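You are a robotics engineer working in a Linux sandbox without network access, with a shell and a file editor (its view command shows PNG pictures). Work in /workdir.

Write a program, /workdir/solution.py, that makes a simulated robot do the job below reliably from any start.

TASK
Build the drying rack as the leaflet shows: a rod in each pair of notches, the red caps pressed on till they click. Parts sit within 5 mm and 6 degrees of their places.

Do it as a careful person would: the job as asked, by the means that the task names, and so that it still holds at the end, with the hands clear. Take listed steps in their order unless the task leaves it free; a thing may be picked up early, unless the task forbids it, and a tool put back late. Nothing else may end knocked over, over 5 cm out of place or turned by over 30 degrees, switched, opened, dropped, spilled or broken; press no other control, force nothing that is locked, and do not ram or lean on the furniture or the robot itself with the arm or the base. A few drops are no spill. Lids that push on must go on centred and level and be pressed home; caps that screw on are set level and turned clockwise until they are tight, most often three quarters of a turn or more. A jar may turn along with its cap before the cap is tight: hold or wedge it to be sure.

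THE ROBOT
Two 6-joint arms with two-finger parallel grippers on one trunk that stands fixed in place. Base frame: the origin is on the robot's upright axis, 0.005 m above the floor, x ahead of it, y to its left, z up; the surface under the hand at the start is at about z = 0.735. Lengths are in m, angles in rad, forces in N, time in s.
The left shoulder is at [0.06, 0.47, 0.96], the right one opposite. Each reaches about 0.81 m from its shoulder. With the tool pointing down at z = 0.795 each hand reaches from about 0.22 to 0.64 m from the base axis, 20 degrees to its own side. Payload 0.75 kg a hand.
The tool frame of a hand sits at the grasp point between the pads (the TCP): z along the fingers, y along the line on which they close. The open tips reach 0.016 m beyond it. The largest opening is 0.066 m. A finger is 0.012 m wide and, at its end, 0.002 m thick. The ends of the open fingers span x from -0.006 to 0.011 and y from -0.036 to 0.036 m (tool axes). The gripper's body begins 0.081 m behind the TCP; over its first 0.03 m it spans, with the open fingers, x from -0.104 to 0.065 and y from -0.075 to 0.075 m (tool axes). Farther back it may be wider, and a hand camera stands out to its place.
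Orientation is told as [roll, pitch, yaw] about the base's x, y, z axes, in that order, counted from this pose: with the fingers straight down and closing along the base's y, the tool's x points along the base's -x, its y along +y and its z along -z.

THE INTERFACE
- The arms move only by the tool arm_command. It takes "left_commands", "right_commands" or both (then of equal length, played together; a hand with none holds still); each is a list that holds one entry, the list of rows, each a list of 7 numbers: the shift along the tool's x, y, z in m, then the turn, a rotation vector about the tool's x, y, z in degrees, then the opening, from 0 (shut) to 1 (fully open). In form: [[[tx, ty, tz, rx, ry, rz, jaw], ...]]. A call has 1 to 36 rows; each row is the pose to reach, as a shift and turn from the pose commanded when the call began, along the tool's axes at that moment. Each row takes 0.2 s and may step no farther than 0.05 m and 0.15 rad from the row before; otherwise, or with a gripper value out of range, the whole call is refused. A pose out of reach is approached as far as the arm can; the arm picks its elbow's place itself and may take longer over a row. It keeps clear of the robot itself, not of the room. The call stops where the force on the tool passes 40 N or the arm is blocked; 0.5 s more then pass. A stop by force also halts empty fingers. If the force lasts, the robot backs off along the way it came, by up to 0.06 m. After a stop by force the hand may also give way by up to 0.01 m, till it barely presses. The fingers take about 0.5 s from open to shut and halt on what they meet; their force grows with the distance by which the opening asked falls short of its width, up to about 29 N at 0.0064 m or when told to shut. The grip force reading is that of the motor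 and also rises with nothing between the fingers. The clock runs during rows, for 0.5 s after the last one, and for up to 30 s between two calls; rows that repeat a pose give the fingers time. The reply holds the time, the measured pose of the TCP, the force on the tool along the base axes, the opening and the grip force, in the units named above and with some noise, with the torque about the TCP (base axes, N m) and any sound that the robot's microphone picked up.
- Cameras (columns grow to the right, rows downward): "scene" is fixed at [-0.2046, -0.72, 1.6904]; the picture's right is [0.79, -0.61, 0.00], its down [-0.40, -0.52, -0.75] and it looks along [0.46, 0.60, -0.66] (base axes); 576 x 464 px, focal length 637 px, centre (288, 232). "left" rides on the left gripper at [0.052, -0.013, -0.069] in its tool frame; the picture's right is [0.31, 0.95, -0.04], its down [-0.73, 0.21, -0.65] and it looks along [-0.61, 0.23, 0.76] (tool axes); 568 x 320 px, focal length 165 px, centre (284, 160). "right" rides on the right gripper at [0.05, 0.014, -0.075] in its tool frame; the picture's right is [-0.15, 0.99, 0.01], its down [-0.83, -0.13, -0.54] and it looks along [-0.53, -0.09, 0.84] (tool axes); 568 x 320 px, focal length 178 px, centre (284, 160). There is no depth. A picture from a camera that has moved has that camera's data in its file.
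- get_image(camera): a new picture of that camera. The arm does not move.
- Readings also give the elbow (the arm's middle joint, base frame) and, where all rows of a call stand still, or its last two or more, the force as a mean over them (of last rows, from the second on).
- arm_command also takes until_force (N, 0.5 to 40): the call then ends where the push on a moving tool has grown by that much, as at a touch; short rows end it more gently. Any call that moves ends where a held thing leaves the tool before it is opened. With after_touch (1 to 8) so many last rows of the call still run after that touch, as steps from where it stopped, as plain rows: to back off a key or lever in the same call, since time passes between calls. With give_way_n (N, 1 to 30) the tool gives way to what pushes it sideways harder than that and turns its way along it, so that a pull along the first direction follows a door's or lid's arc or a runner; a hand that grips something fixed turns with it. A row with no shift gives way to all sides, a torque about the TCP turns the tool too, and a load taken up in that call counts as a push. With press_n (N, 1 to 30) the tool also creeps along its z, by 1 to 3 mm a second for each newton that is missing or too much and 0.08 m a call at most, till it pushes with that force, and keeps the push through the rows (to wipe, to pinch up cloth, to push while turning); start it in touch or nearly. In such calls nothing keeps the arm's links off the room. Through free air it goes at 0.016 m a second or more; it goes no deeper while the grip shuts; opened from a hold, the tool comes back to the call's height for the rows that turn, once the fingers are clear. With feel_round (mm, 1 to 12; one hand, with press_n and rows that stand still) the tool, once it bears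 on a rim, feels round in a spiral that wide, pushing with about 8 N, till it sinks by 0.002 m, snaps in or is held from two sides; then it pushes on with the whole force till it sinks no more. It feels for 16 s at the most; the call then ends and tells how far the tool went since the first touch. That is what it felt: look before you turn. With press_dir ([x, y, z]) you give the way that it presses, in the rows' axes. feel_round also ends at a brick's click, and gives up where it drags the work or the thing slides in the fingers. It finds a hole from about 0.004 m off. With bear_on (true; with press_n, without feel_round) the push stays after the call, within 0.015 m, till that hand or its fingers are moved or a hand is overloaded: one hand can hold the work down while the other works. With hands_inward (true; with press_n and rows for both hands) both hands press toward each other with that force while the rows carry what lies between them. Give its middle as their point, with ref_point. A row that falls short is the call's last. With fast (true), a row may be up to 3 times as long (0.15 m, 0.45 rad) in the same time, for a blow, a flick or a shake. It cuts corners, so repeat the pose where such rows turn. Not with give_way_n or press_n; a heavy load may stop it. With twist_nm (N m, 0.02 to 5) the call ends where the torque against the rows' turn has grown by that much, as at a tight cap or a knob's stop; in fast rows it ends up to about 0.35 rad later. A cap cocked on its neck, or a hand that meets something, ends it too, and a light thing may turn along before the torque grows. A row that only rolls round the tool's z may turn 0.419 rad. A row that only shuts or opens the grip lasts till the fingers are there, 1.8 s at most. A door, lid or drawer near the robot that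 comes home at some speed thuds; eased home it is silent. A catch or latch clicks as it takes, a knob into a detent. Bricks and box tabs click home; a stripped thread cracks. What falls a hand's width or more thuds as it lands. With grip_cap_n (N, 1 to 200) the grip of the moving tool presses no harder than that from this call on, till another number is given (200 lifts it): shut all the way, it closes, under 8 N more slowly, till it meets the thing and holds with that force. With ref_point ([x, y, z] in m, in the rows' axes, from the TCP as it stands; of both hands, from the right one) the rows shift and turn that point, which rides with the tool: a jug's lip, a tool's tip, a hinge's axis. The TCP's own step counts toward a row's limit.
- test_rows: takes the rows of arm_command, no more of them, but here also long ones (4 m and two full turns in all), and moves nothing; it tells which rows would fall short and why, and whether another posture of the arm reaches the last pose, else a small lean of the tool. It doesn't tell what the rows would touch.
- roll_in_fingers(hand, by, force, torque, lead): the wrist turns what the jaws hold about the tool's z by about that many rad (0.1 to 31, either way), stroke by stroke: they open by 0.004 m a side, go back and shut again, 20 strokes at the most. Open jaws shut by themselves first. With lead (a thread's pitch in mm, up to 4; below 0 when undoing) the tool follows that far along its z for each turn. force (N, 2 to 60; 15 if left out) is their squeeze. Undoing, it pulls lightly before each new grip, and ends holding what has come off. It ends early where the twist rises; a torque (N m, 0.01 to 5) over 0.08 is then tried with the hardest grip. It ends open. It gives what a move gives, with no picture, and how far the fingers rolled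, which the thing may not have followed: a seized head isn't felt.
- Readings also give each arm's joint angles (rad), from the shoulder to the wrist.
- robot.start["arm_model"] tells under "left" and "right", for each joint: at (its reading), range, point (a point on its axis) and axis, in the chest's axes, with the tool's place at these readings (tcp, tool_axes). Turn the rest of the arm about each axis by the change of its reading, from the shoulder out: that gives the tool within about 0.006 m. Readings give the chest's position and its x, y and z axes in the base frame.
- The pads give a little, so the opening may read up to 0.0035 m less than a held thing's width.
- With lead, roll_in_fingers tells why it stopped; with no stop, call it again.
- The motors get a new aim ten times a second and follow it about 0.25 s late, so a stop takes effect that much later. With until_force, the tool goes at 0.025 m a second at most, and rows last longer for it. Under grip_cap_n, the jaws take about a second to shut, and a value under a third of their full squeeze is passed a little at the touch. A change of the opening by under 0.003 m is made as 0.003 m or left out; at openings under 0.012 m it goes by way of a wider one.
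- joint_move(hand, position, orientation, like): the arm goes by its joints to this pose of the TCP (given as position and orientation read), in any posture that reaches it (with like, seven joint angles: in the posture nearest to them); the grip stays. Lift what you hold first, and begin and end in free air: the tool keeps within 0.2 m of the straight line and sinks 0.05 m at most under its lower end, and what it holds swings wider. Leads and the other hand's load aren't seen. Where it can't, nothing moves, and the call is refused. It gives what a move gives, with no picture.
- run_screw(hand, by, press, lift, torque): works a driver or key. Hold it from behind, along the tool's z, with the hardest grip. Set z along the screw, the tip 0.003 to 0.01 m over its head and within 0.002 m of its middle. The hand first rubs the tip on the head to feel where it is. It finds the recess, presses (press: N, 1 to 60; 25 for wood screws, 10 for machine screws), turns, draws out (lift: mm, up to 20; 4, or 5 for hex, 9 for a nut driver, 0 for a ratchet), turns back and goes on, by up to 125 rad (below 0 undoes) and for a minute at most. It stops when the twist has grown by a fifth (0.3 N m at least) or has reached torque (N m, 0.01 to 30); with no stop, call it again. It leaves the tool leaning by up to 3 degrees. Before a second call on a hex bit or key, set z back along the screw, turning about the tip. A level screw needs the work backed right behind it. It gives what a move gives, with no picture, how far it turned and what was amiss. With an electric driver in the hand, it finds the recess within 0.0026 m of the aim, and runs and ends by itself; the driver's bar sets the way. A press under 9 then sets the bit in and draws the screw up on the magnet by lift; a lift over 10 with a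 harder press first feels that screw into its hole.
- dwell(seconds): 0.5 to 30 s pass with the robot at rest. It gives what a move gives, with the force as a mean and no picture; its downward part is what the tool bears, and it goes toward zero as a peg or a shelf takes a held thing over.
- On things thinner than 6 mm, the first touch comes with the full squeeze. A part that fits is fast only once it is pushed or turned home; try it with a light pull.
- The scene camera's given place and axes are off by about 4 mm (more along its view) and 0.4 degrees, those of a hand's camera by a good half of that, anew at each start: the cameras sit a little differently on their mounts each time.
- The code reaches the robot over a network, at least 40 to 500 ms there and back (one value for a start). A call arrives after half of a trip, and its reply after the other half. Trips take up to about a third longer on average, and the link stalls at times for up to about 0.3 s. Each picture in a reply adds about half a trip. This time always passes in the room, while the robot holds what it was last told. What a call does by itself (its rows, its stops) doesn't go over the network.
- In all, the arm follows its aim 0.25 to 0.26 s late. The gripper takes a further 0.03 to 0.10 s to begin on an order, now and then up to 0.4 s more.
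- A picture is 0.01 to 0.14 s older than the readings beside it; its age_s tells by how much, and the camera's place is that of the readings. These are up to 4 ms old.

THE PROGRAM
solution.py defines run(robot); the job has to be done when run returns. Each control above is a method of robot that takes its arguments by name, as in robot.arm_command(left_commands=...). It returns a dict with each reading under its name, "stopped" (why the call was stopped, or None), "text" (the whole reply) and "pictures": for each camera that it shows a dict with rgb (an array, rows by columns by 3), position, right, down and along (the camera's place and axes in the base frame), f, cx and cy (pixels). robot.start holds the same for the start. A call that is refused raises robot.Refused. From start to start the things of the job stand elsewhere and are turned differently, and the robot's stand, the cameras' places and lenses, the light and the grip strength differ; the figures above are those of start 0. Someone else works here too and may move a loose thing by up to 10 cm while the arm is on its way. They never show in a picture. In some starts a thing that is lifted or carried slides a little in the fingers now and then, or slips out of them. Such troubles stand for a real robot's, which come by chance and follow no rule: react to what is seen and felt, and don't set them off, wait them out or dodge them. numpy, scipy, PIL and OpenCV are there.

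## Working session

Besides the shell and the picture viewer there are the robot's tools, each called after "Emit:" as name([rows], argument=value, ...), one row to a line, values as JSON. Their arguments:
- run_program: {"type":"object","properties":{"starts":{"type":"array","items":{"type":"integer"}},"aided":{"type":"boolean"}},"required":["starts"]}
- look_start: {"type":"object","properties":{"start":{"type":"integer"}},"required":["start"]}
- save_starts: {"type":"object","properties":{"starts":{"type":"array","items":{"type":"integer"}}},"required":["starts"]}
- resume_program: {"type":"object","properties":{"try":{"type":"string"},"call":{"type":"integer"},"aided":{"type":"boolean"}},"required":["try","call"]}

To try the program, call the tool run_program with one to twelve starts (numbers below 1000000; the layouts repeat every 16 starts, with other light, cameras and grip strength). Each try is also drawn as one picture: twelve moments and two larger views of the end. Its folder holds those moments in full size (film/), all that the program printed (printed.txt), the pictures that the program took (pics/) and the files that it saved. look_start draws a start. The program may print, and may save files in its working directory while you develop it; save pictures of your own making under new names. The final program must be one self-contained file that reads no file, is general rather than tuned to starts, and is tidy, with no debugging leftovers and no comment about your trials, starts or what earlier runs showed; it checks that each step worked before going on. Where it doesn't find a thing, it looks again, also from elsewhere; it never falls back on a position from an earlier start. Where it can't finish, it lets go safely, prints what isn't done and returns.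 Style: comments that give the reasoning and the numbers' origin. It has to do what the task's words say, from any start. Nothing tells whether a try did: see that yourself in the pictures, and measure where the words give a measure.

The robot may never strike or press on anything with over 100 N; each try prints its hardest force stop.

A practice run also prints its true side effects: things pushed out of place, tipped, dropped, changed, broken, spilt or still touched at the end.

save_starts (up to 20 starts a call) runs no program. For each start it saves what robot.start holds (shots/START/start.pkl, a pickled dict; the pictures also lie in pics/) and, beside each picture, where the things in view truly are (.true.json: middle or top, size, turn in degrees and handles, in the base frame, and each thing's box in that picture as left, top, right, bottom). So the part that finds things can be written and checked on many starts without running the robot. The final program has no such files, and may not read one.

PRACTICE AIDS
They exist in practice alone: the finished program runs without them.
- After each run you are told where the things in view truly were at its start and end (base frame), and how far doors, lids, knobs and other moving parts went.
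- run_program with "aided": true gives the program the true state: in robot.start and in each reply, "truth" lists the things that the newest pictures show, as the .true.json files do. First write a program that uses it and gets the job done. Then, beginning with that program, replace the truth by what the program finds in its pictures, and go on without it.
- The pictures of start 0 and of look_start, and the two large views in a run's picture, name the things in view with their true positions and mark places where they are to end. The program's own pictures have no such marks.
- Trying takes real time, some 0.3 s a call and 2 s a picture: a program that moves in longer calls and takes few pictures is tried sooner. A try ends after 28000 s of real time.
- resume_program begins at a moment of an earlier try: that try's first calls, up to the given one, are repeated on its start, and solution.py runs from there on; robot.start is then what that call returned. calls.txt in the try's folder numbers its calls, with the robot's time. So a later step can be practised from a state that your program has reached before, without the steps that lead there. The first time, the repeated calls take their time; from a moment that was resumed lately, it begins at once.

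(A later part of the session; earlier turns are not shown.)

View /workdir/tmp/a.png

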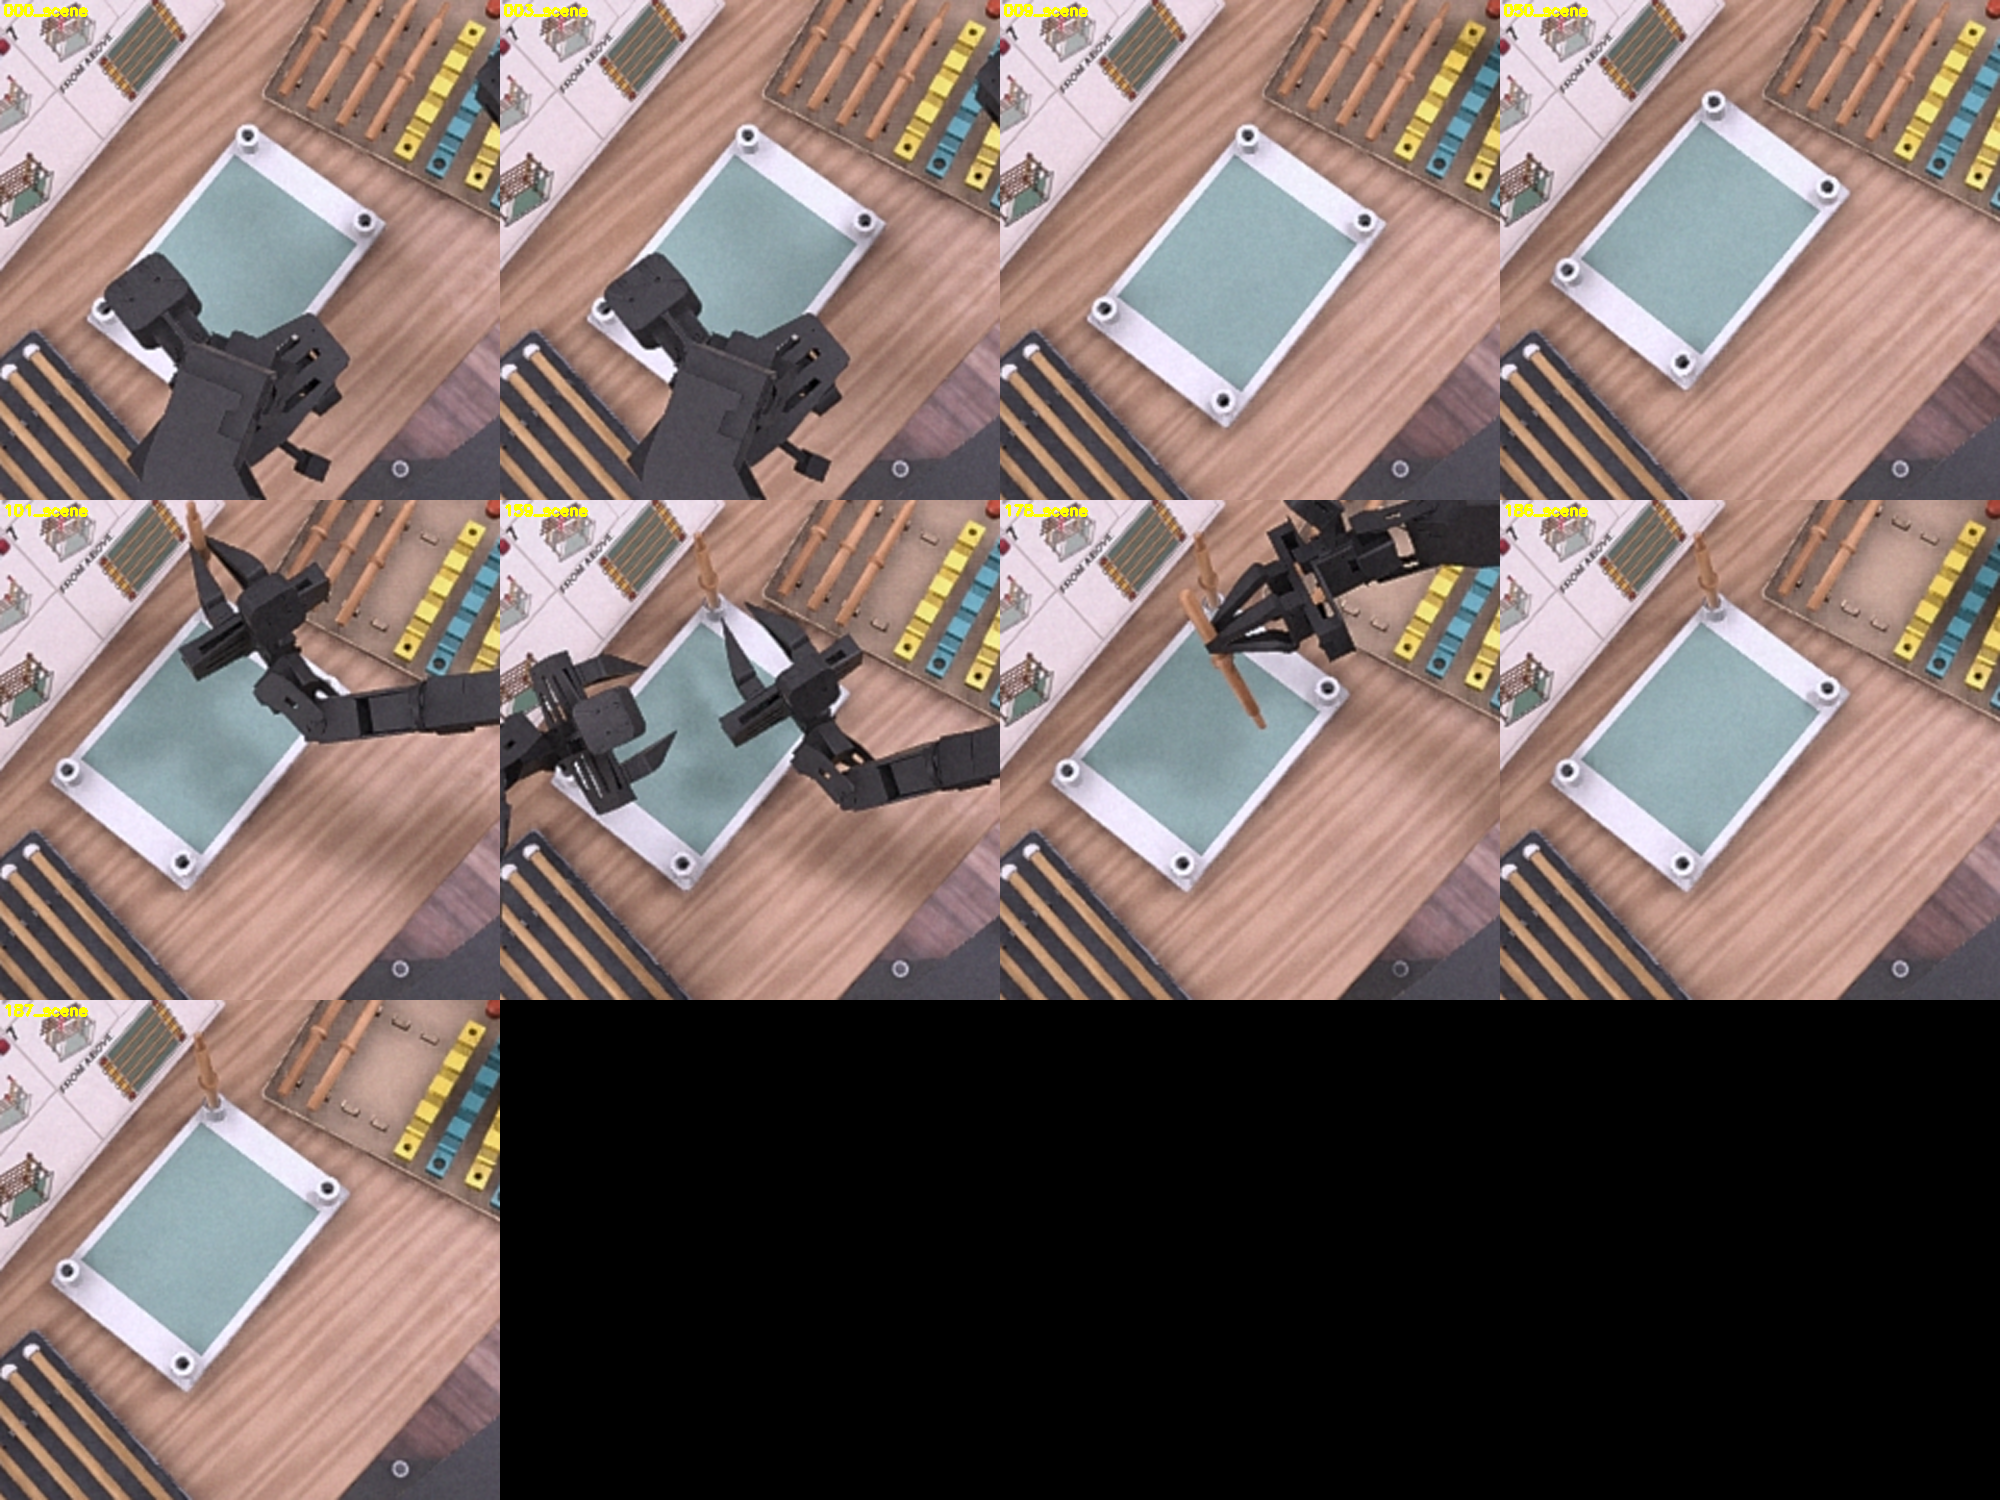

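```bash
cd /workdir && cat src/d_*.py
```

```text
# ---------------------------------------------------------------- what is known, and how well

def spread(shift_mm, turn_deg):
    """Six standard deviations from one or three of each sort."""
    return np.r_[np.ones(3) * shift_mm * MM, np.ones(3) * turn_deg * DEG]


def both(R):
    """Turns a shift and a rotation vector alike."""
    return np.kron(np.eye(2), R)


def carried(J, lever):
    """How a point moves that rides, at the end of the lever, on a frame that moves by J."""
    return np.r_[J[:3] + np.cross(J[3:].T, lever).T, J[3:]]


class Thing:
    """A part of the kit. Its pose is told in its parent's frame: the table's, a hand's or the base's."""

    def __init__(self, kind):
        self.kind, self.parent, self.local = kind, None, None
        self.snags = []     # tool poses in which the fingers met something else on their way to it
        self.origin = None  # the berth that it was taken from
        self.rims = None    # points on the tray's rim beside it, if that was looked for

    @property
    def shape(self):
        return SHAPES[self.kind]

    @property
    def is_known(self):
        return self.parent.is_known if isinstance(self.parent, Thing) else self.parent is not None


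class Belief:
    """One Kalman filter over the parts' poses and the errors of the arms and cameras.

    The readings are off by degrees, the fits have some 0.4 mm of play. But nearly all of the error
    stays the same through a run (joint zeros, sag, mounts), so every picture helps to take it out.
    """

    PLAY = spread(0.6, 0.18)  # what is left after that, and changes with the posture

    def __init__(self):
        self.things = [Thing(kind) for kind, count in KIT.items() for _ in range(count)]
        self.base = self.things[0]
        # The spreads are those that the task tells for sizes, stand, cameras and readings.
        prior = {"scale": [0.04], "table": [0.008], "scene": spread((4, 4, 8), 0.4)}
        for hand in HANDS:
            prior[hand, "zero"] = np.array([1.3, 1.3, 1.5, 2, 2, 2]) * DEG
            prior[hand, "sag"] = np.array([0, 1, 1.5, 3, 3, 0]) * DEG  # per metre of lever
            prior[hand, "stand"] = np.full(3, 3.5 * MM)
            prior[hand, "mount"] = spread(2.5, 0.3)
            prior[hand, "play"] = self.PLAY
        prior.update({thing: np.zeros(6) for thing in self.things})
        ends = np.cumsum([len(v) for v in prior.values()])
        self.slot = {name: slice(end - len(v), end) for (name, v), end in zip(prior.items(), ends)}
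        self.prior = np.concatenate(list(prior.values()))
        self.x, self.P = np.zeros(ends[-1]), np.diag(self.prior ** 2)
        self.reading = {}  # each arm's joint angles
        self.opening = {}  # of each hand
        self.mount = {}    # each camera's given pose: on its tool, or in the room
        self.limbs = {}
        self.bound_for = {hand: [] for hand in HANDS}  # postures that the other arm has to leave room for
        self.leaflet = np.zeros((0, 18, 4))

    def __getitem__(self, name):
        return self.x[self.slot[name]]

    @property
    def scale(self):
        return np.exp(self["scale"][0])

    @property
    def table(self):
        return 0.738 + self["table"][0]

    def sag(self, hand, q):
        """True less read joint angles, near this posture."""
        return self[hand, "zero"] + self[hand, "sag"] * jacobian(hand, q)[2]

    def posture(self, hand):
        return self.reading[hand] + self.sag(hand, self.reading[hand])

    def reading_for(self, hand, T):
        """What the joints will read when the tool truly is at T."""
        q = inverse(hand, shifted(T @ inv(nudge(self[hand, "play"])), -self[hand, "stand"]))
        return q - self.sag(hand, q - self[hand, "zero"])

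    def read(self, hand, q):
        """Takes in new joint angles. The farther the arm went, the less is known of its play."""
        keep = np.exp(-norm(q - self.reading.get(hand, q)) / 0.4)
        s = self.slot[hand, "play"]
        self.x[s] *= keep
        self.P[s] *= keep
        self.P[:, s] *= keep
        self.P[s, s] += np.diag((1 - keep ** 2) * self.PLAY ** 2)
        self.reading[hand] = q

    def frame(self, what):
        """The pose of the table, a tool or a thing, and how it shifts and turns with the state."""
        J = np.zeros((6, len(self.x)))
        if what == "table":
            J[2, self.slot["table"]] = 1
            return pose(self.table * EZ), J
        if what in HANDS:
            q = self.posture(what)
            joints = jacobian(what, q)
            J[:, self.slot[what, "zero"]], J[:, self.slot[what, "sag"]] = joints, joints * joints[2]
            J[:3, self.slot[what, "stand"]] = np.eye(3)
            return self.child(shifted(forward(what, q)[2], self[what, "stand"]), J, (what, "play"))
        return self.child(*self.frame(what.parent), what, what.local)

    def child(self, T, J, name, local=np.eye(4)):
        C = T @ local @ nudge(self[name])
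        J = carried(J, C[:3, 3] - T[:3, 3])
        J[:, self.slot[name]] = both(C[:3, :3])
        return C, J

    def camera(self, name):
        if name == "scene":
            return self.child(self.mount[name], np.zeros((6, len(self.x))), name)
        return self.child(*self.frame(name), (name, "mount"), self.mount[name])

    def where(self, what):
        return self.frame(what)[0]

    def relative(self, camera, thing):
        """A thing's pose before a camera, and how that (in its own axes) and its size go with the state."""
        (C, Jc), (T, J) = self.camera(camera), self.frame(thing)
        G = both(T[:3, :3].T) @ (J - carried(Jc, T[:3, 3] - C[:3, 3]))
        return inv(C) @ T, np.r_[G, np.eye(1, len(self.x), self.slot["scale"].start)]

    def learn(self, G, S, information, pull):
        """The Kalman update, from the normal equations of a fit whose unknowns had the covariance S."""
        PG = self.P @ G.T
        gain = PG @ inv(np.eye(len(G)) + information @ S)
        self.x = self.x + gain @ pull
        self.P = self.P - gain @ information @ PG.T
        self.P = (self.P + self.P.T) / 2
        for thing in self.known():
            thing.local = thing.local @ nudge(self[thing])
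            self.x[self.slot[thing]] = 0

    def put(self, thing, parent, T, sigma, frame=None):
        """Starts afresh with a thing: it is at T, give or take sigma, and goes with the parent."""
        s = self.slot[thing]
        self.P[s] = self.P[:, s] = 0
        thing.parent, thing.local = parent, inv(self.where(parent)) @ T
        self.doubt(thing, sigma, frame)

    def doubt(self, thing, sigma, frame=None):
        """The thing may have moved by sigma along and about a frame's axes; without one, about its own middle."""
        T, frame = self.where(thing), pose(self.middle(thing)) if frame is None else frame
        A = both(T[:3, :3].T) @ carried(both(frame[:3, :3]) * sigma, T[:3, 3] - frame[:3, 3])
        A[5] *= not thing.shape.is_round  # a spin that can't be seen is left alone
        self.P[self.slot[thing], self.slot[thing]] += A @ A.T

    def unsettle(self, thing, times=1.0):
        """Allows for the small moves that go unnoticed: a slide between the pads, a nudge on the table."""
        if thing.parent in HANDS:
            self.doubt(thing, times * spread((3, 0.3, 2), (0.3, 3, 0.3)), self.where(thing.parent))
        elif thing is self.base:
            self.doubt(thing, times * spread((2, 2, 0), (0, 0, 0.5)))
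        else:
            self.doubt(thing, times * spread((1.5, 1.5, 1), 0.8))

    def loosen(self, hand):
        """Under a changed load the slack in an arm's gears falls differently."""
        s = self.slot[hand, "play"]
        self.P[s, s] += np.diag(spread(1.5, 0.4) ** 2)

    def uncertainty(self, a, b, point):
        """Covariance of the offset between two things, where they meet."""
        Ja, Jb = (carried(J, point - T[:3, 3])[:3] for T, J in (self.frame(a), self.frame(b)))
        return (Ja - Jb) @ self.P @ (Ja - Jb).T

    def known(self):
        return [thing for thing in self.things if thing.is_known]

    def missing(self, kind):
        return [thing for thing in self.on(None) if thing.kind == kind]

    def on(self, parent):
        return [thing for thing in self.things if thing.parent == parent]

    def balls(self, thing, T=None):
        balls = thing.shape.balls * self.scale
        return np.c_[apply(self.where(thing) if T is None else T, balls[:, :3]), balls[:, 3]]

    def middle(self, thing):
        return self.balls(thing)[:, :3].mean(0)

    def berth(self, thing, T=None):
        """A level frame at the middle of a lying part, with x along it."""
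        T = self.where(thing) if T is None else T
        return pose(self.balls(thing, T)[:, :3].mean(0), axes_along(EZ, T[:3, 2 * thing.shape.is_round] + 1e-3 * EX))

    def landmarks(self, thing, T=None):
        """Some points along the top of a thing, for a camera to aim at."""
        balls = self.balls(thing, T)
        balls = balls[np.linspace(0, len(balls) - 1, 12).astype(int)]
        return balls[:, :3] + balls[:, 3:] * EZ

    def arm_solids(self, hand, grow, q=None, camera=True):
        links = forward(hand, self.posture(hand) if q is None else q)
        links = [shifted(T, self[hand, "stand"]) for T in links]
        return [placed(limb.solid[None], limb.frame(links, self.opening[hand]), 1, grow * (1 if limb.finger else 3))
                for limb in self.limbs[hand][:None if camera else -1]]

    def arm_balls(self, hand, q=None, opening=None):
        links = forward(hand, self.posture(hand) if q is None else q)
        return np.concatenate([np.c_[apply(limb.frame(links, opening or self.opening[hand]), limb.skin)
                                     + self[hand, "stand"], np.full(len(limb.skin), 0.002 if limb.finger else 0.01)]
                               for limb in self.limbs[hand]])

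    def solids(self, things):
        return np.concatenate([TRUNK[:0]] + [placed(thing.shape.solids, self.where(thing), self.scale, -0.3 * MM)
                                             for thing in things])

    def screens(self, camera, but=(), q=None):
        """All that can hide something from a camera. The arms are grown a little, to keep off their outlines."""
        solids = [self.solids(thing for thing in self.known() if thing not in but)]
        for hand in HANDS:
            solids += self.arm_solids(hand, MM, q, False) if hand == camera else self.arm_solids(hand, 2 * MM)
        return np.concatenate([*solids, TRUNK])
```

```bash
cd /workdir && cat src/e_*.py
```

```text
# ---------------------------------------------------------------- seeing

OPPONENTS = np.float32([[0.33, 1, 0.5], [0.33, -1, 0.5], [0.33, 0, -1]])  # brightness and two colour differences
DICE = np.random.default_rng(0)

Fit = namedtuple("Fit", "support weakest length share pose update")


def soft(x):
    return np.clip(0.5 + x, 0, 1)


def agreement(slopes, angle):
    """1 where the colour changes only along the angle, 0.25 where it has no direction, 0 where only across."""
    cosine = (slopes[..., 1] * np.cos(2 * angle) + slopes[..., 2] * np.sin(2 * angle)) / (slopes[..., 0] + 1e-3)
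    return np.square((1 + cosine) / 2)


class View:
    """One picture, with the maps that are drawn from it."""

    def __init__(self, camera, picture):
        self.camera, self.rgb, self.f = camera, np.array(picture["rgb"]), picture["f"]
        self.centre = np.array([picture["cx"], picture["cy"]]) - 0.5
        self.size = np.array(self.rgb.shape[1::-1])
        u, _, v = np.linalg.svd(np.c_[picture["right"], picture["down"], picture["along"]])
        self.given = pose(picture["position"], u @ v)
        smooth = cv2.GaussianBlur(self.rgb.astype(np.float32), (0, 0), 0.6)
        self.colour = smooth @ OPPONENTS
        h, s, v = cv2.split(cv2.cvtColor(smooth / 255, cv2.COLOR_RGB2HSV))
        self.paint = {name: soft((stray - abs(wrap(h - hue, 360))) / 8) * soft(2 * (s - pale) / abs(pale))
                      * soft((rich - s) * 10) * soft((v - dark) * 10)
                      for name, (hue, stray, pale, rich, dark) in PAINTS.items()}
        self.near_paint = np.array([cv2.dilate(like, np.ones((5, 5))) for like in self.paint.values()])
        gx, gy = cv2.Sobel(self.colour, -1, 1, 0) / 8, cv2.Sobel(self.colour, -1, 0, 1) / 8
        xx, xy, yy = (np.einsum("ijk,ijk->ij", a, b) for a, b in ((gx, gx), (gx, gy), (gy, gy)))
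        self.slopes = np.dstack([xx + yy, xx - yy, 2 * xy])  # squared, and as a vector at twice their angle
        self.grain = 3 + 1.5 * np.percentile(xx + yy, 40)    # squared slope that noise and texture make
        self.maps = {}

    def project(self, points):
        return points[..., :2] / np.maximum(points[..., 2:], 1e-6) * self.f + self.centre

    def pixels(self, uv):
        return np.moveaxis(np.rint(uv).clip(0, self.size - 1).astype(int), -1, 0)

    def shows(self, points, border=3):
        uv = self.project(points)
        return np.all((uv > border) & (uv < self.size - 1 - border), -1) & (points[..., 2] > 0.02)

    def ridges(self, blur):
        """Edge strength in eight directions, blurred, less that of the surroundings so that clutter doesn't draw."""
        if blur not in self.maps:
            power = self.slopes[..., 0]
            strength = np.sqrt(power) / (np.sqrt(power) + 8)
            layers = [strength * agreement(self.slopes, np.float32(i * np.pi / 8)) ** 2 for i in range(8)]
            self.maps[blur] = blur * np.array([cv2.GaussianBlur(a, (0, 0), blur) - cv2.blur(a, (8 * blur + 5,) * 2)
                                               for a in layers])
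        return self.maps[blur]

    def edges_near(self, uv, normal, reach, paints):
        """For each place, how far along its normal the likeliest edge lies, and how much that one counts."""
        steps = np.arange(-reach - 1, reach + 1.01, 0.5)
        grid = (uv[:, None] + steps[:, None] * normal[:, None]).astype(np.float32)
        along = np.float32(normal[:, None, ::-1] * (1, -1))
        profile = sum(cv2.remap(self.colour, grid + i * along, None, cv2.INTER_CUBIC, borderMode=cv2.BORDER_REPLICATE)
                      for i in (-1, 0, 1)) / 3
        slope = norm(profile[:, 2:] - profile[:, :-2])
        a, b, c = slope[:, :-2], slope[:, 1:-1], slope[:, 2:]
        peak = (b >= a) & (b > c)
        offset = steps[2:-2] + peak * 0.25 * (a - c) / np.minimum(a - 2 * b + c, -1e-6)
        x, y = self.pixels(grid[:, 2:-2])
        lined_up = agreement(cv2.remap(self.slopes, grid[:, 2:-2], None, cv2.INTER_LINEAR), heading(normal.T)[:, None])
        worth = peak * self.near_paint[paints[:, None], y, x] * soft(2 * lined_up - 1) * b ** 2 / (b ** 2 + self.grain)
        best = np.arange(len(uv)), (worth * b ** 0.35 * np.exp(-2 * (offset / reach) ** 2)).argmax(1)
        return offset[best], worth[best]


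class Fitter:
    """Lays a thing's edges onto one picture, starting from where it is believed to be.

    The unknowns are its pose (6) and size, a shift of the picture (2) and a swelling of round flanks.
    The last three, and a little of the others, stand for what shading and blur do to all edges alike.
    """

    SLACK = np.r_[spread(0.12, 0.04), 0.002, 0.15, 0.15, 0.5]

    def __init__(self, belief, view, thing):
        self.belief, self.view, self.thing = belief, view, thing
        self.T, G = belief.relative(view.camera, thing)
        self.G = np.pad(G, ((0, 3), (0, 0)))
        self.S = self.G @ belief.P @ self.G.T + np.diag(self.SLACK ** 2)
        self.u = np.zeros(10)

    def model(self):
        T, size = self.T @ nudge(self.u[:6]), self.belief.scale * np.exp(self.u[6])
        return T, size, inv(T)[:3, 3] / size

    def choose_visible(self):
        belief, shape = self.belief, self.thing.shape
        T, size, eye = self.model()
        points = shape.outline(eye)[0]
        framed = self.view.shows(apply(T, points * size))
        if framed.sum() < 8:
            return False
        facing = ~hidden(placed(shape.solids, pose(), 1, -0.2 * MM), eye, points)
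        seen = np.flatnonzero(framed & facing)
        # What stands in front has moved by its share of the correction found so far.
        kept, belief.x = belief.x, belief.x + belief.P @ self.G.T @ np.linalg.solve(self.S, self.u)
        C = belief.camera(self.view.camera)[0]
        rays = apply(C @ T, points[seen] * size) - C[:3, 3]
        lost = hidden(belief.screens(self.view.camera, [self.thing]), C[:3, 3], C[:3, 3] + rays)
        # An outline doesn't show against a part of the same paint.
        alike = [other for other in belief.known() if other is not self.thing and other.shape.paint == shape.paint]
        lost |= hidden(belief.solids(alike), C[:3, 3], C[:3, 3] + 4 * rays)
        belief.x, self.seen = kept, seen[~lost]
        self.paints, self.telling = shape.paints[self.seen], shape.telling[self.seen]
        self.share = self.telling.sum() / max(1, shape.telling[facing].sum())
        return len(self.seen) >= 8

    def samples(self):
        """Pixels, normals and lengths of the visible edge samples, and how the pixels go with the unknowns."""
        T, size, eye = self.model()
        points, outward = (a[self.seen] for a in self.thing.shape.outline(eye))
        points, steps = points * size, self.thing.shape.edges[self.seen, 3:6] * size
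        ahead = apply(T, points)
        depth = ahead[:, 2, None, None]
        D = self.view.f / depth * (T[:2, :3] - ahead[:, :2, None] / depth * T[2, :3])
        step, swell = (D @ steps[..., None])[..., 0], unit((D @ outward[..., None])[..., 0])
        J = np.concatenate([D, np.cross(points[:, None], D), D @ points[..., None],
                            np.tile(np.eye(2), (len(D), 1, 1)), swell[..., None]], -1)
        uv = self.view.project(ahead) + J[..., 7:] @ self.u[7:]
        return uv, unit(step[:, ::-1] * (-1, 1)), norm(step), J

    def search(self):
        """Breeds guesses against ever sharper edge maps, where the doubt is more than a pixel."""
        uv, normal, length, J = self.samples()
        weight = length.clip(0, 4) * self.telling
        pick = DICE.choice(len(uv), 200, p=weight / weight.sum())
        root = np.linalg.cholesky(self.S)
        uv, J, layer = uv[pick], J[pick] @ root, np.rint(heading(normal[pick].T) * 8 / np.pi).astype(int) % 8
        doubt = np.sqrt(np.square(J).sum((1, 2)).mean())
        if doubt < 1.3:
            return
        guesses = DICE.normal(size=(2500, 10)) * np.linspace(0, 2.6, 2500)[:, None] ** 0.5
        for blur in [b for b in (4, 4, 2, 2, 1, 1) if b < 0.5 * doubt or b == 1]:
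            x, y = self.view.pixels(uv + np.tensordot(guesses, J, (1, 2)))
            paint = 0.3 + 0.7 * self.view.near_paint[self.paints[pick], y, x]
            score = (self.view.ridges(blur)[layer, y, x] * paint).mean(1) - 0.002 * norm(guesses) ** 2
            best = guesses[np.argsort(-score)[:40]]
            a, b, c = best[DICE.integers(40, size=(3, 1000))]
            guesses = a + 0.6 * DICE.random((1000, 1)) * (b - c) + DICE.normal(size=a.shape) * 0.5 * blur / doubt
            guesses[:40] = best
        self.u = root @ best[0]

    def run(self):
        """The fit, or None if the thing isn't in sight. Of its edges, share are in sight and support there."""
        if not self.choose_visible():
            return None
        self.search()
        if self.u.any() and not self.choose_visible():
            return None
        for reach in (4, 4, 3, 3, 2, 2, 2):
            uv, normal, length, J = self.samples()
            J = np.einsum("ni,nij->nj", normal, J)
            offset, worth = self.view.edges_near(uv, normal, reach, self.paints)
            weight = (length / 3).clip(0, 1) * worth / (1 + (4 * offset / reach) ** 2) ** 1.5
            weight *= 1 / 0.45 ** 2 / (1 + weight.sum() / 100)  # 0.45 px each, and neighbours err together
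            information, pull = J.T @ (weight[:, None] * J), J.T @ (weight * (offset + J @ self.u))
            self.u = self.S @ np.linalg.solve(np.eye(10) + information @ self.S, pull)
        there, length = worth * np.exp(-offset ** 4), length.clip(1e-3, 5)
        support = np.average(there, weights=length * self.telling)
        weakest = min(np.average(there, weights=length * (self.telling == sort)) for sort in set(self.telling))
        surprise = self.u @ np.linalg.solve(self.S, self.u)
        return Fit(support - 0.003 * max(0, surprise - 12), weakest, length.sum(), self.share,
                   self.belief.where(self.thing) @ nudge(self.u[:6]), (self.G, self.S, information, pull))


def bars(belief, view, kind, count):
    """Poses in which a lying part of this kind might be seen: bars of its paint and size that stand out sideways."""
    shape = SHAPES[kind]
    C = belief.camera(view.camera)[0]
    length, width = shape.length * belief.scale, shape.width * belief.scale
    across = min(width / 4, 0.008)
    along = max(length / 32, across)
    flank, n = round((width / 2 + max(0.004, 0.06 * width)) / across), round(length / along) // 2 * 2 + 1
    # The scene camera is searched over all that the arms reach, a hand's camera in the 0.35 m before it.
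    middle, radius = ((0.5, 0), 0.72) if view.camera == "scene" else (C[:2, 3] + 0.1 * C[:2, 2], 0.35)
    middle = np.r_[middle, belief.table + 0.02]
    lens = np.array([[view.f, 0, view.centre[0]], [0, view.f, view.centre[1]], [0, 0, 1]])
    picture = np.dstack([view.colour, view.paint[shape.paint]]).astype(np.float32)
    size = int(2 * radius / along), int(2 * radius / across)
    peaks = []
    for yaw in np.arange(0, np.pi, np.pi / 3 if kind == "cap" else min(0.6 * width / length, 0.1)):
        R = rot(yaw * EZ)
        grid = pose(middle, R) @ np.array([[along, 0, -radius], [0, across, -radius], [0, 0, 0], [0, 0, 1]])
        H = lens @ (inv(C) @ grid)[:3]
        top = cv2.warpPerspective(picture, H, size, flags=cv2.INTER_LINEAR | cv2.WARP_INVERSE_MAP)
        top = cv2.blur(top, (n // 12 * 2 + 1, 1))
        before = H[2, 0] * np.arange(size[0]) + H[2, 1] * np.arange(size[1])[:, None] + H[2, 2] > 0.03
        sides = [(top - np.roll(top, i * flank, 0))[..., :3] for i in (-1, 1)]
        contrast = np.sqrt(np.einsum("ijk,ijk->ij", *sides).clip(0))
        bar = before * cv2.blur(top[..., 3], (1, flank // 2 * 2 + 1)) * contrast / (contrast + 12)
        beyond = cv2.blur(bar, (5, 1))
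        score = cv2.blur(bar, (n, 1)) - 0.4 * (np.roll(beyond, n // 2 + 3, 1) + np.roll(beyond, -(n // 2) - 3, 1))
        for j, i in zip(*np.nonzero((score > 0.15) & (score == cv2.dilate(score, np.ones((2 * flank - 1, n)))))):
            peaks.append((score[j, i], (grid @ (i, j, 1))[:3], R))
    kept = []
    for _, p, R in sorted(peaks, key=lambda peak: -peak[0])[:1000]:
        within_reach = p[0] > 0.19 and min(norm((p - s)[:2]) for s in SHOULDER.values()) < 0.82
        twin = any(np.all(abs((p - T[:3, 3]) @ T[:3, :2]) < (length * 0.6, width * 0.8))
                   and (kind != "base" or abs(R[:, 0] @ T[:3, 0]) > 0.97) for T in kept)
        if within_reach and not twin and len(kept) < count:
            kept.append(pose(p, R))
    return kept


def beside(belief, kind, others):
    """Poses next to long parts: they are laid out in rows, and wood in a pale tray hardly stands out."""
    rows = [other for other in others if kind != "cap" and abs(other.shape.length - SHAPES[kind].length) < 0.005]
    return [belief.berth(other) @ pose(side * EY) for other in rows for side in (-0.037, 0.037)]


def rims_beside(belief, view, cap):
    """Points on the rims that run past a cap: up to two straight edges at their height. A tray's floor is plain."""
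    angles = np.arange(0, 360, 4) * DEG
    lines = np.mgrid[0.012:0.03:19j, -0.024:0.024:17j, 0.002:0.002:1j].reshape(3, -1).T
    points = apply(pose(belief.middle(cap), turns(EZ, angles)), lines).reshape(-1, 19, 17, 3)
    C = belief.camera(view.camera)[0]
    body = placed(belief.solids([cap]), pose(), 1, 2 * MM)
    seen = ~hidden(body, C[:3, 3], 2 * points.reshape(-1, 3) - C[:3, 3]).reshape(points.shape[:3])
    uv = view.project(apply(inv(C), points))
    x, y = view.pixels(uv)
    slopes, across = view.slopes[y, x], heading((uv[:, :, -1:] - uv[:, :, :1]).T).T + np.pi / 2
    worth = agreement(slopes, across) ** 2 * slopes[..., 0] / (slopes[..., 0] + 20 + view.grain)
    scores, rims = (worth * seen).sum(-1) / (seen.sum(-1) + 2), [np.zeros((0, 3))]
    for _ in range(2):
        i, j = np.unravel_index(scores.argmax(), scores.shape)
        if scores[i, j] > 0.27:
            rims.append(points[i, np.argmax(scores[i] > 0.75 * scores[i, j])])  # its inner edge
        scores[abs(np.cos(angles - angles[i])) > 0.15] = 0  # the other one is square to it
    return np.concatenate(rims)


def sized(T, scale):
    return pose(T[..., :3, 3] * scale, T[..., :3, :3])


def apart(balls, others):
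    """The gap between two sets of balls; below zero where they overlap."""
    return (norm(balls[:, None, :3] - others[:, :3]) - balls[:, 3:] - others[:, 3]).min(initial=1.0)


def trial(belief, view, thing, T):
    """Fits a missing thing as if it lay about at T. None where that place is taken or out of sight."""
    def taken(T, share):
        core = belief.balls(thing, T) * (1, 1, 1, share)
        return any(apart(core, belief.balls(other)) < 0 for other in belief.known())

    if taken(T, 0.2):
        return None
    if thing is belief.base:
        belief.put(thing, "table", shifted(T, (belief.table - T[2, 3]) * EZ), spread((12, 12, 0), (0, 0, 5)), T)
    else:  # the longer a bar, the less sure its ends and the surer its direction
        length = thing.shape.length
        belief.put(thing, "table", T, spread((4 + 45 * length, 4, 5), (1, 1.3, 0.45 / length)), belief.berth(thing, T))
    fit = Fitter(belief, view, thing).run()
    thing.parent = None
    return fit if fit and fit.length > 25 and fit.support > 0.3 and not taken(fit.pose, 0.6) else None


def merit(fit):
    """A true part that is well in sight gets over 1.1, wood grain and trays' rims get less."""
    return (fit.support + fit.weakest) * min(1, fit.share / 0.35)


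def shows_teeth(belief, view, rail, T):
    """Whether the upper face of a rail at T is notched. Its outline won't tell: that is the same upside down."""
    top = np.linspace((-72, 0, BAR / 2), (72, 0, BAR / 2), 37) + T[2, :3] * (0, 11, BAR / 2)
    x, y = view.pixels(view.project(apply(inv(belief.camera(view.camera)[0]) @ T, top * MM * belief.scale)))
    painted = view.paint[rail.shape.paint][y, x] > 0.5
    steps = abs(np.diff(np.log(view.colour[y, x, 0] + 10))) * painted[1:] * painted[:-1]
    return np.sum(steps > 0.09) >= 6  # of ten flanks; they change the brightness by 13 % or more, grain by 2 to 6 %


def sightings(belief, view, thing, places):
    """What a picture shows of a missing thing at these places, the likeliest first."""
    def tried(place, poses):
        return list(filter(None, (trial(belief, view, thing, place @ sized(T, belief.scale)) for T in poses)))

    fits = []
    for place in places:
        usual = tried(place, thing.shape.lying)
        odd = tried(place, thing.shape.tumbled if usual and max(map(merit, usual)) < 1.5 else [])
        odd = [fit for fit in odd if "rail" not in thing.kind or not shows_teeth(belief, view, thing, fit.pose)]
        fits += usual + [fit._replace(weakest=fit.weakest - 0.15) for fit in odd]  # with more tries one fits by luck
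    return sorted(fits, key=merit, reverse=True)


def is_plain(belief, view, thing, fit):
    """Whether a picture is fit to settle that a missing thing is there."""
    if thing is belief.base:
        return fit.share > 0.45
    middle = belief.balls(thing, fit.pose)[:, :3].mean(0)
    rings = middle + np.multiply.outer((0.009, 0.024), np.c_[circle(12), np.zeros(12)])
    x, y = view.pixels(view.project(apply(inv(belief.camera(view.camera)[0]), rings)))
    on_it, around = np.median(view.colour[y, x, 1] / (view.colour[y, x, 0] + 10), 1)
    return (norm(middle - view.given[:3, 3]) < 0.28                    # farther off, wood grain is as wide as a rod
            and fit.share > (0.45 if thing.kind == "rod" else 0.8)     # or it doesn't show which way round it lies
            and (thing.kind != "cap" or on_it > around + 0.25))        # a floor can be red, but not redder in one spot


def find(belief, view, kind, least):
    """Takes the missing parts of a kind that a picture shows with that merit into the belief. Gives the other fits."""
    missing, doubtful = belief.missing(kind), []
    places = bars(belief, view, kind, KIT[kind] + 9) + beside(belief, kind, belief.on("table")) if missing else []
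    while missing and places:
        fits, places = sightings(belief, view, missing[0], places), []
        for first in fits:
            fit = trial(belief, view, missing[0], first.pose) if missing and merit(first) > 0.6 else None
            good = fit and min(merit(fit), merit(first)) > max(least, merit(first) - 0.15)
            if good and is_plain(belief, view, missing[0], fit):
                missing[0].parent = "table"
                belief.learn(*fit.update)
                places += beside(belief, kind, [missing.pop(0)])
            elif fit:
                doubtful.append(fit)
    return doubtful
```

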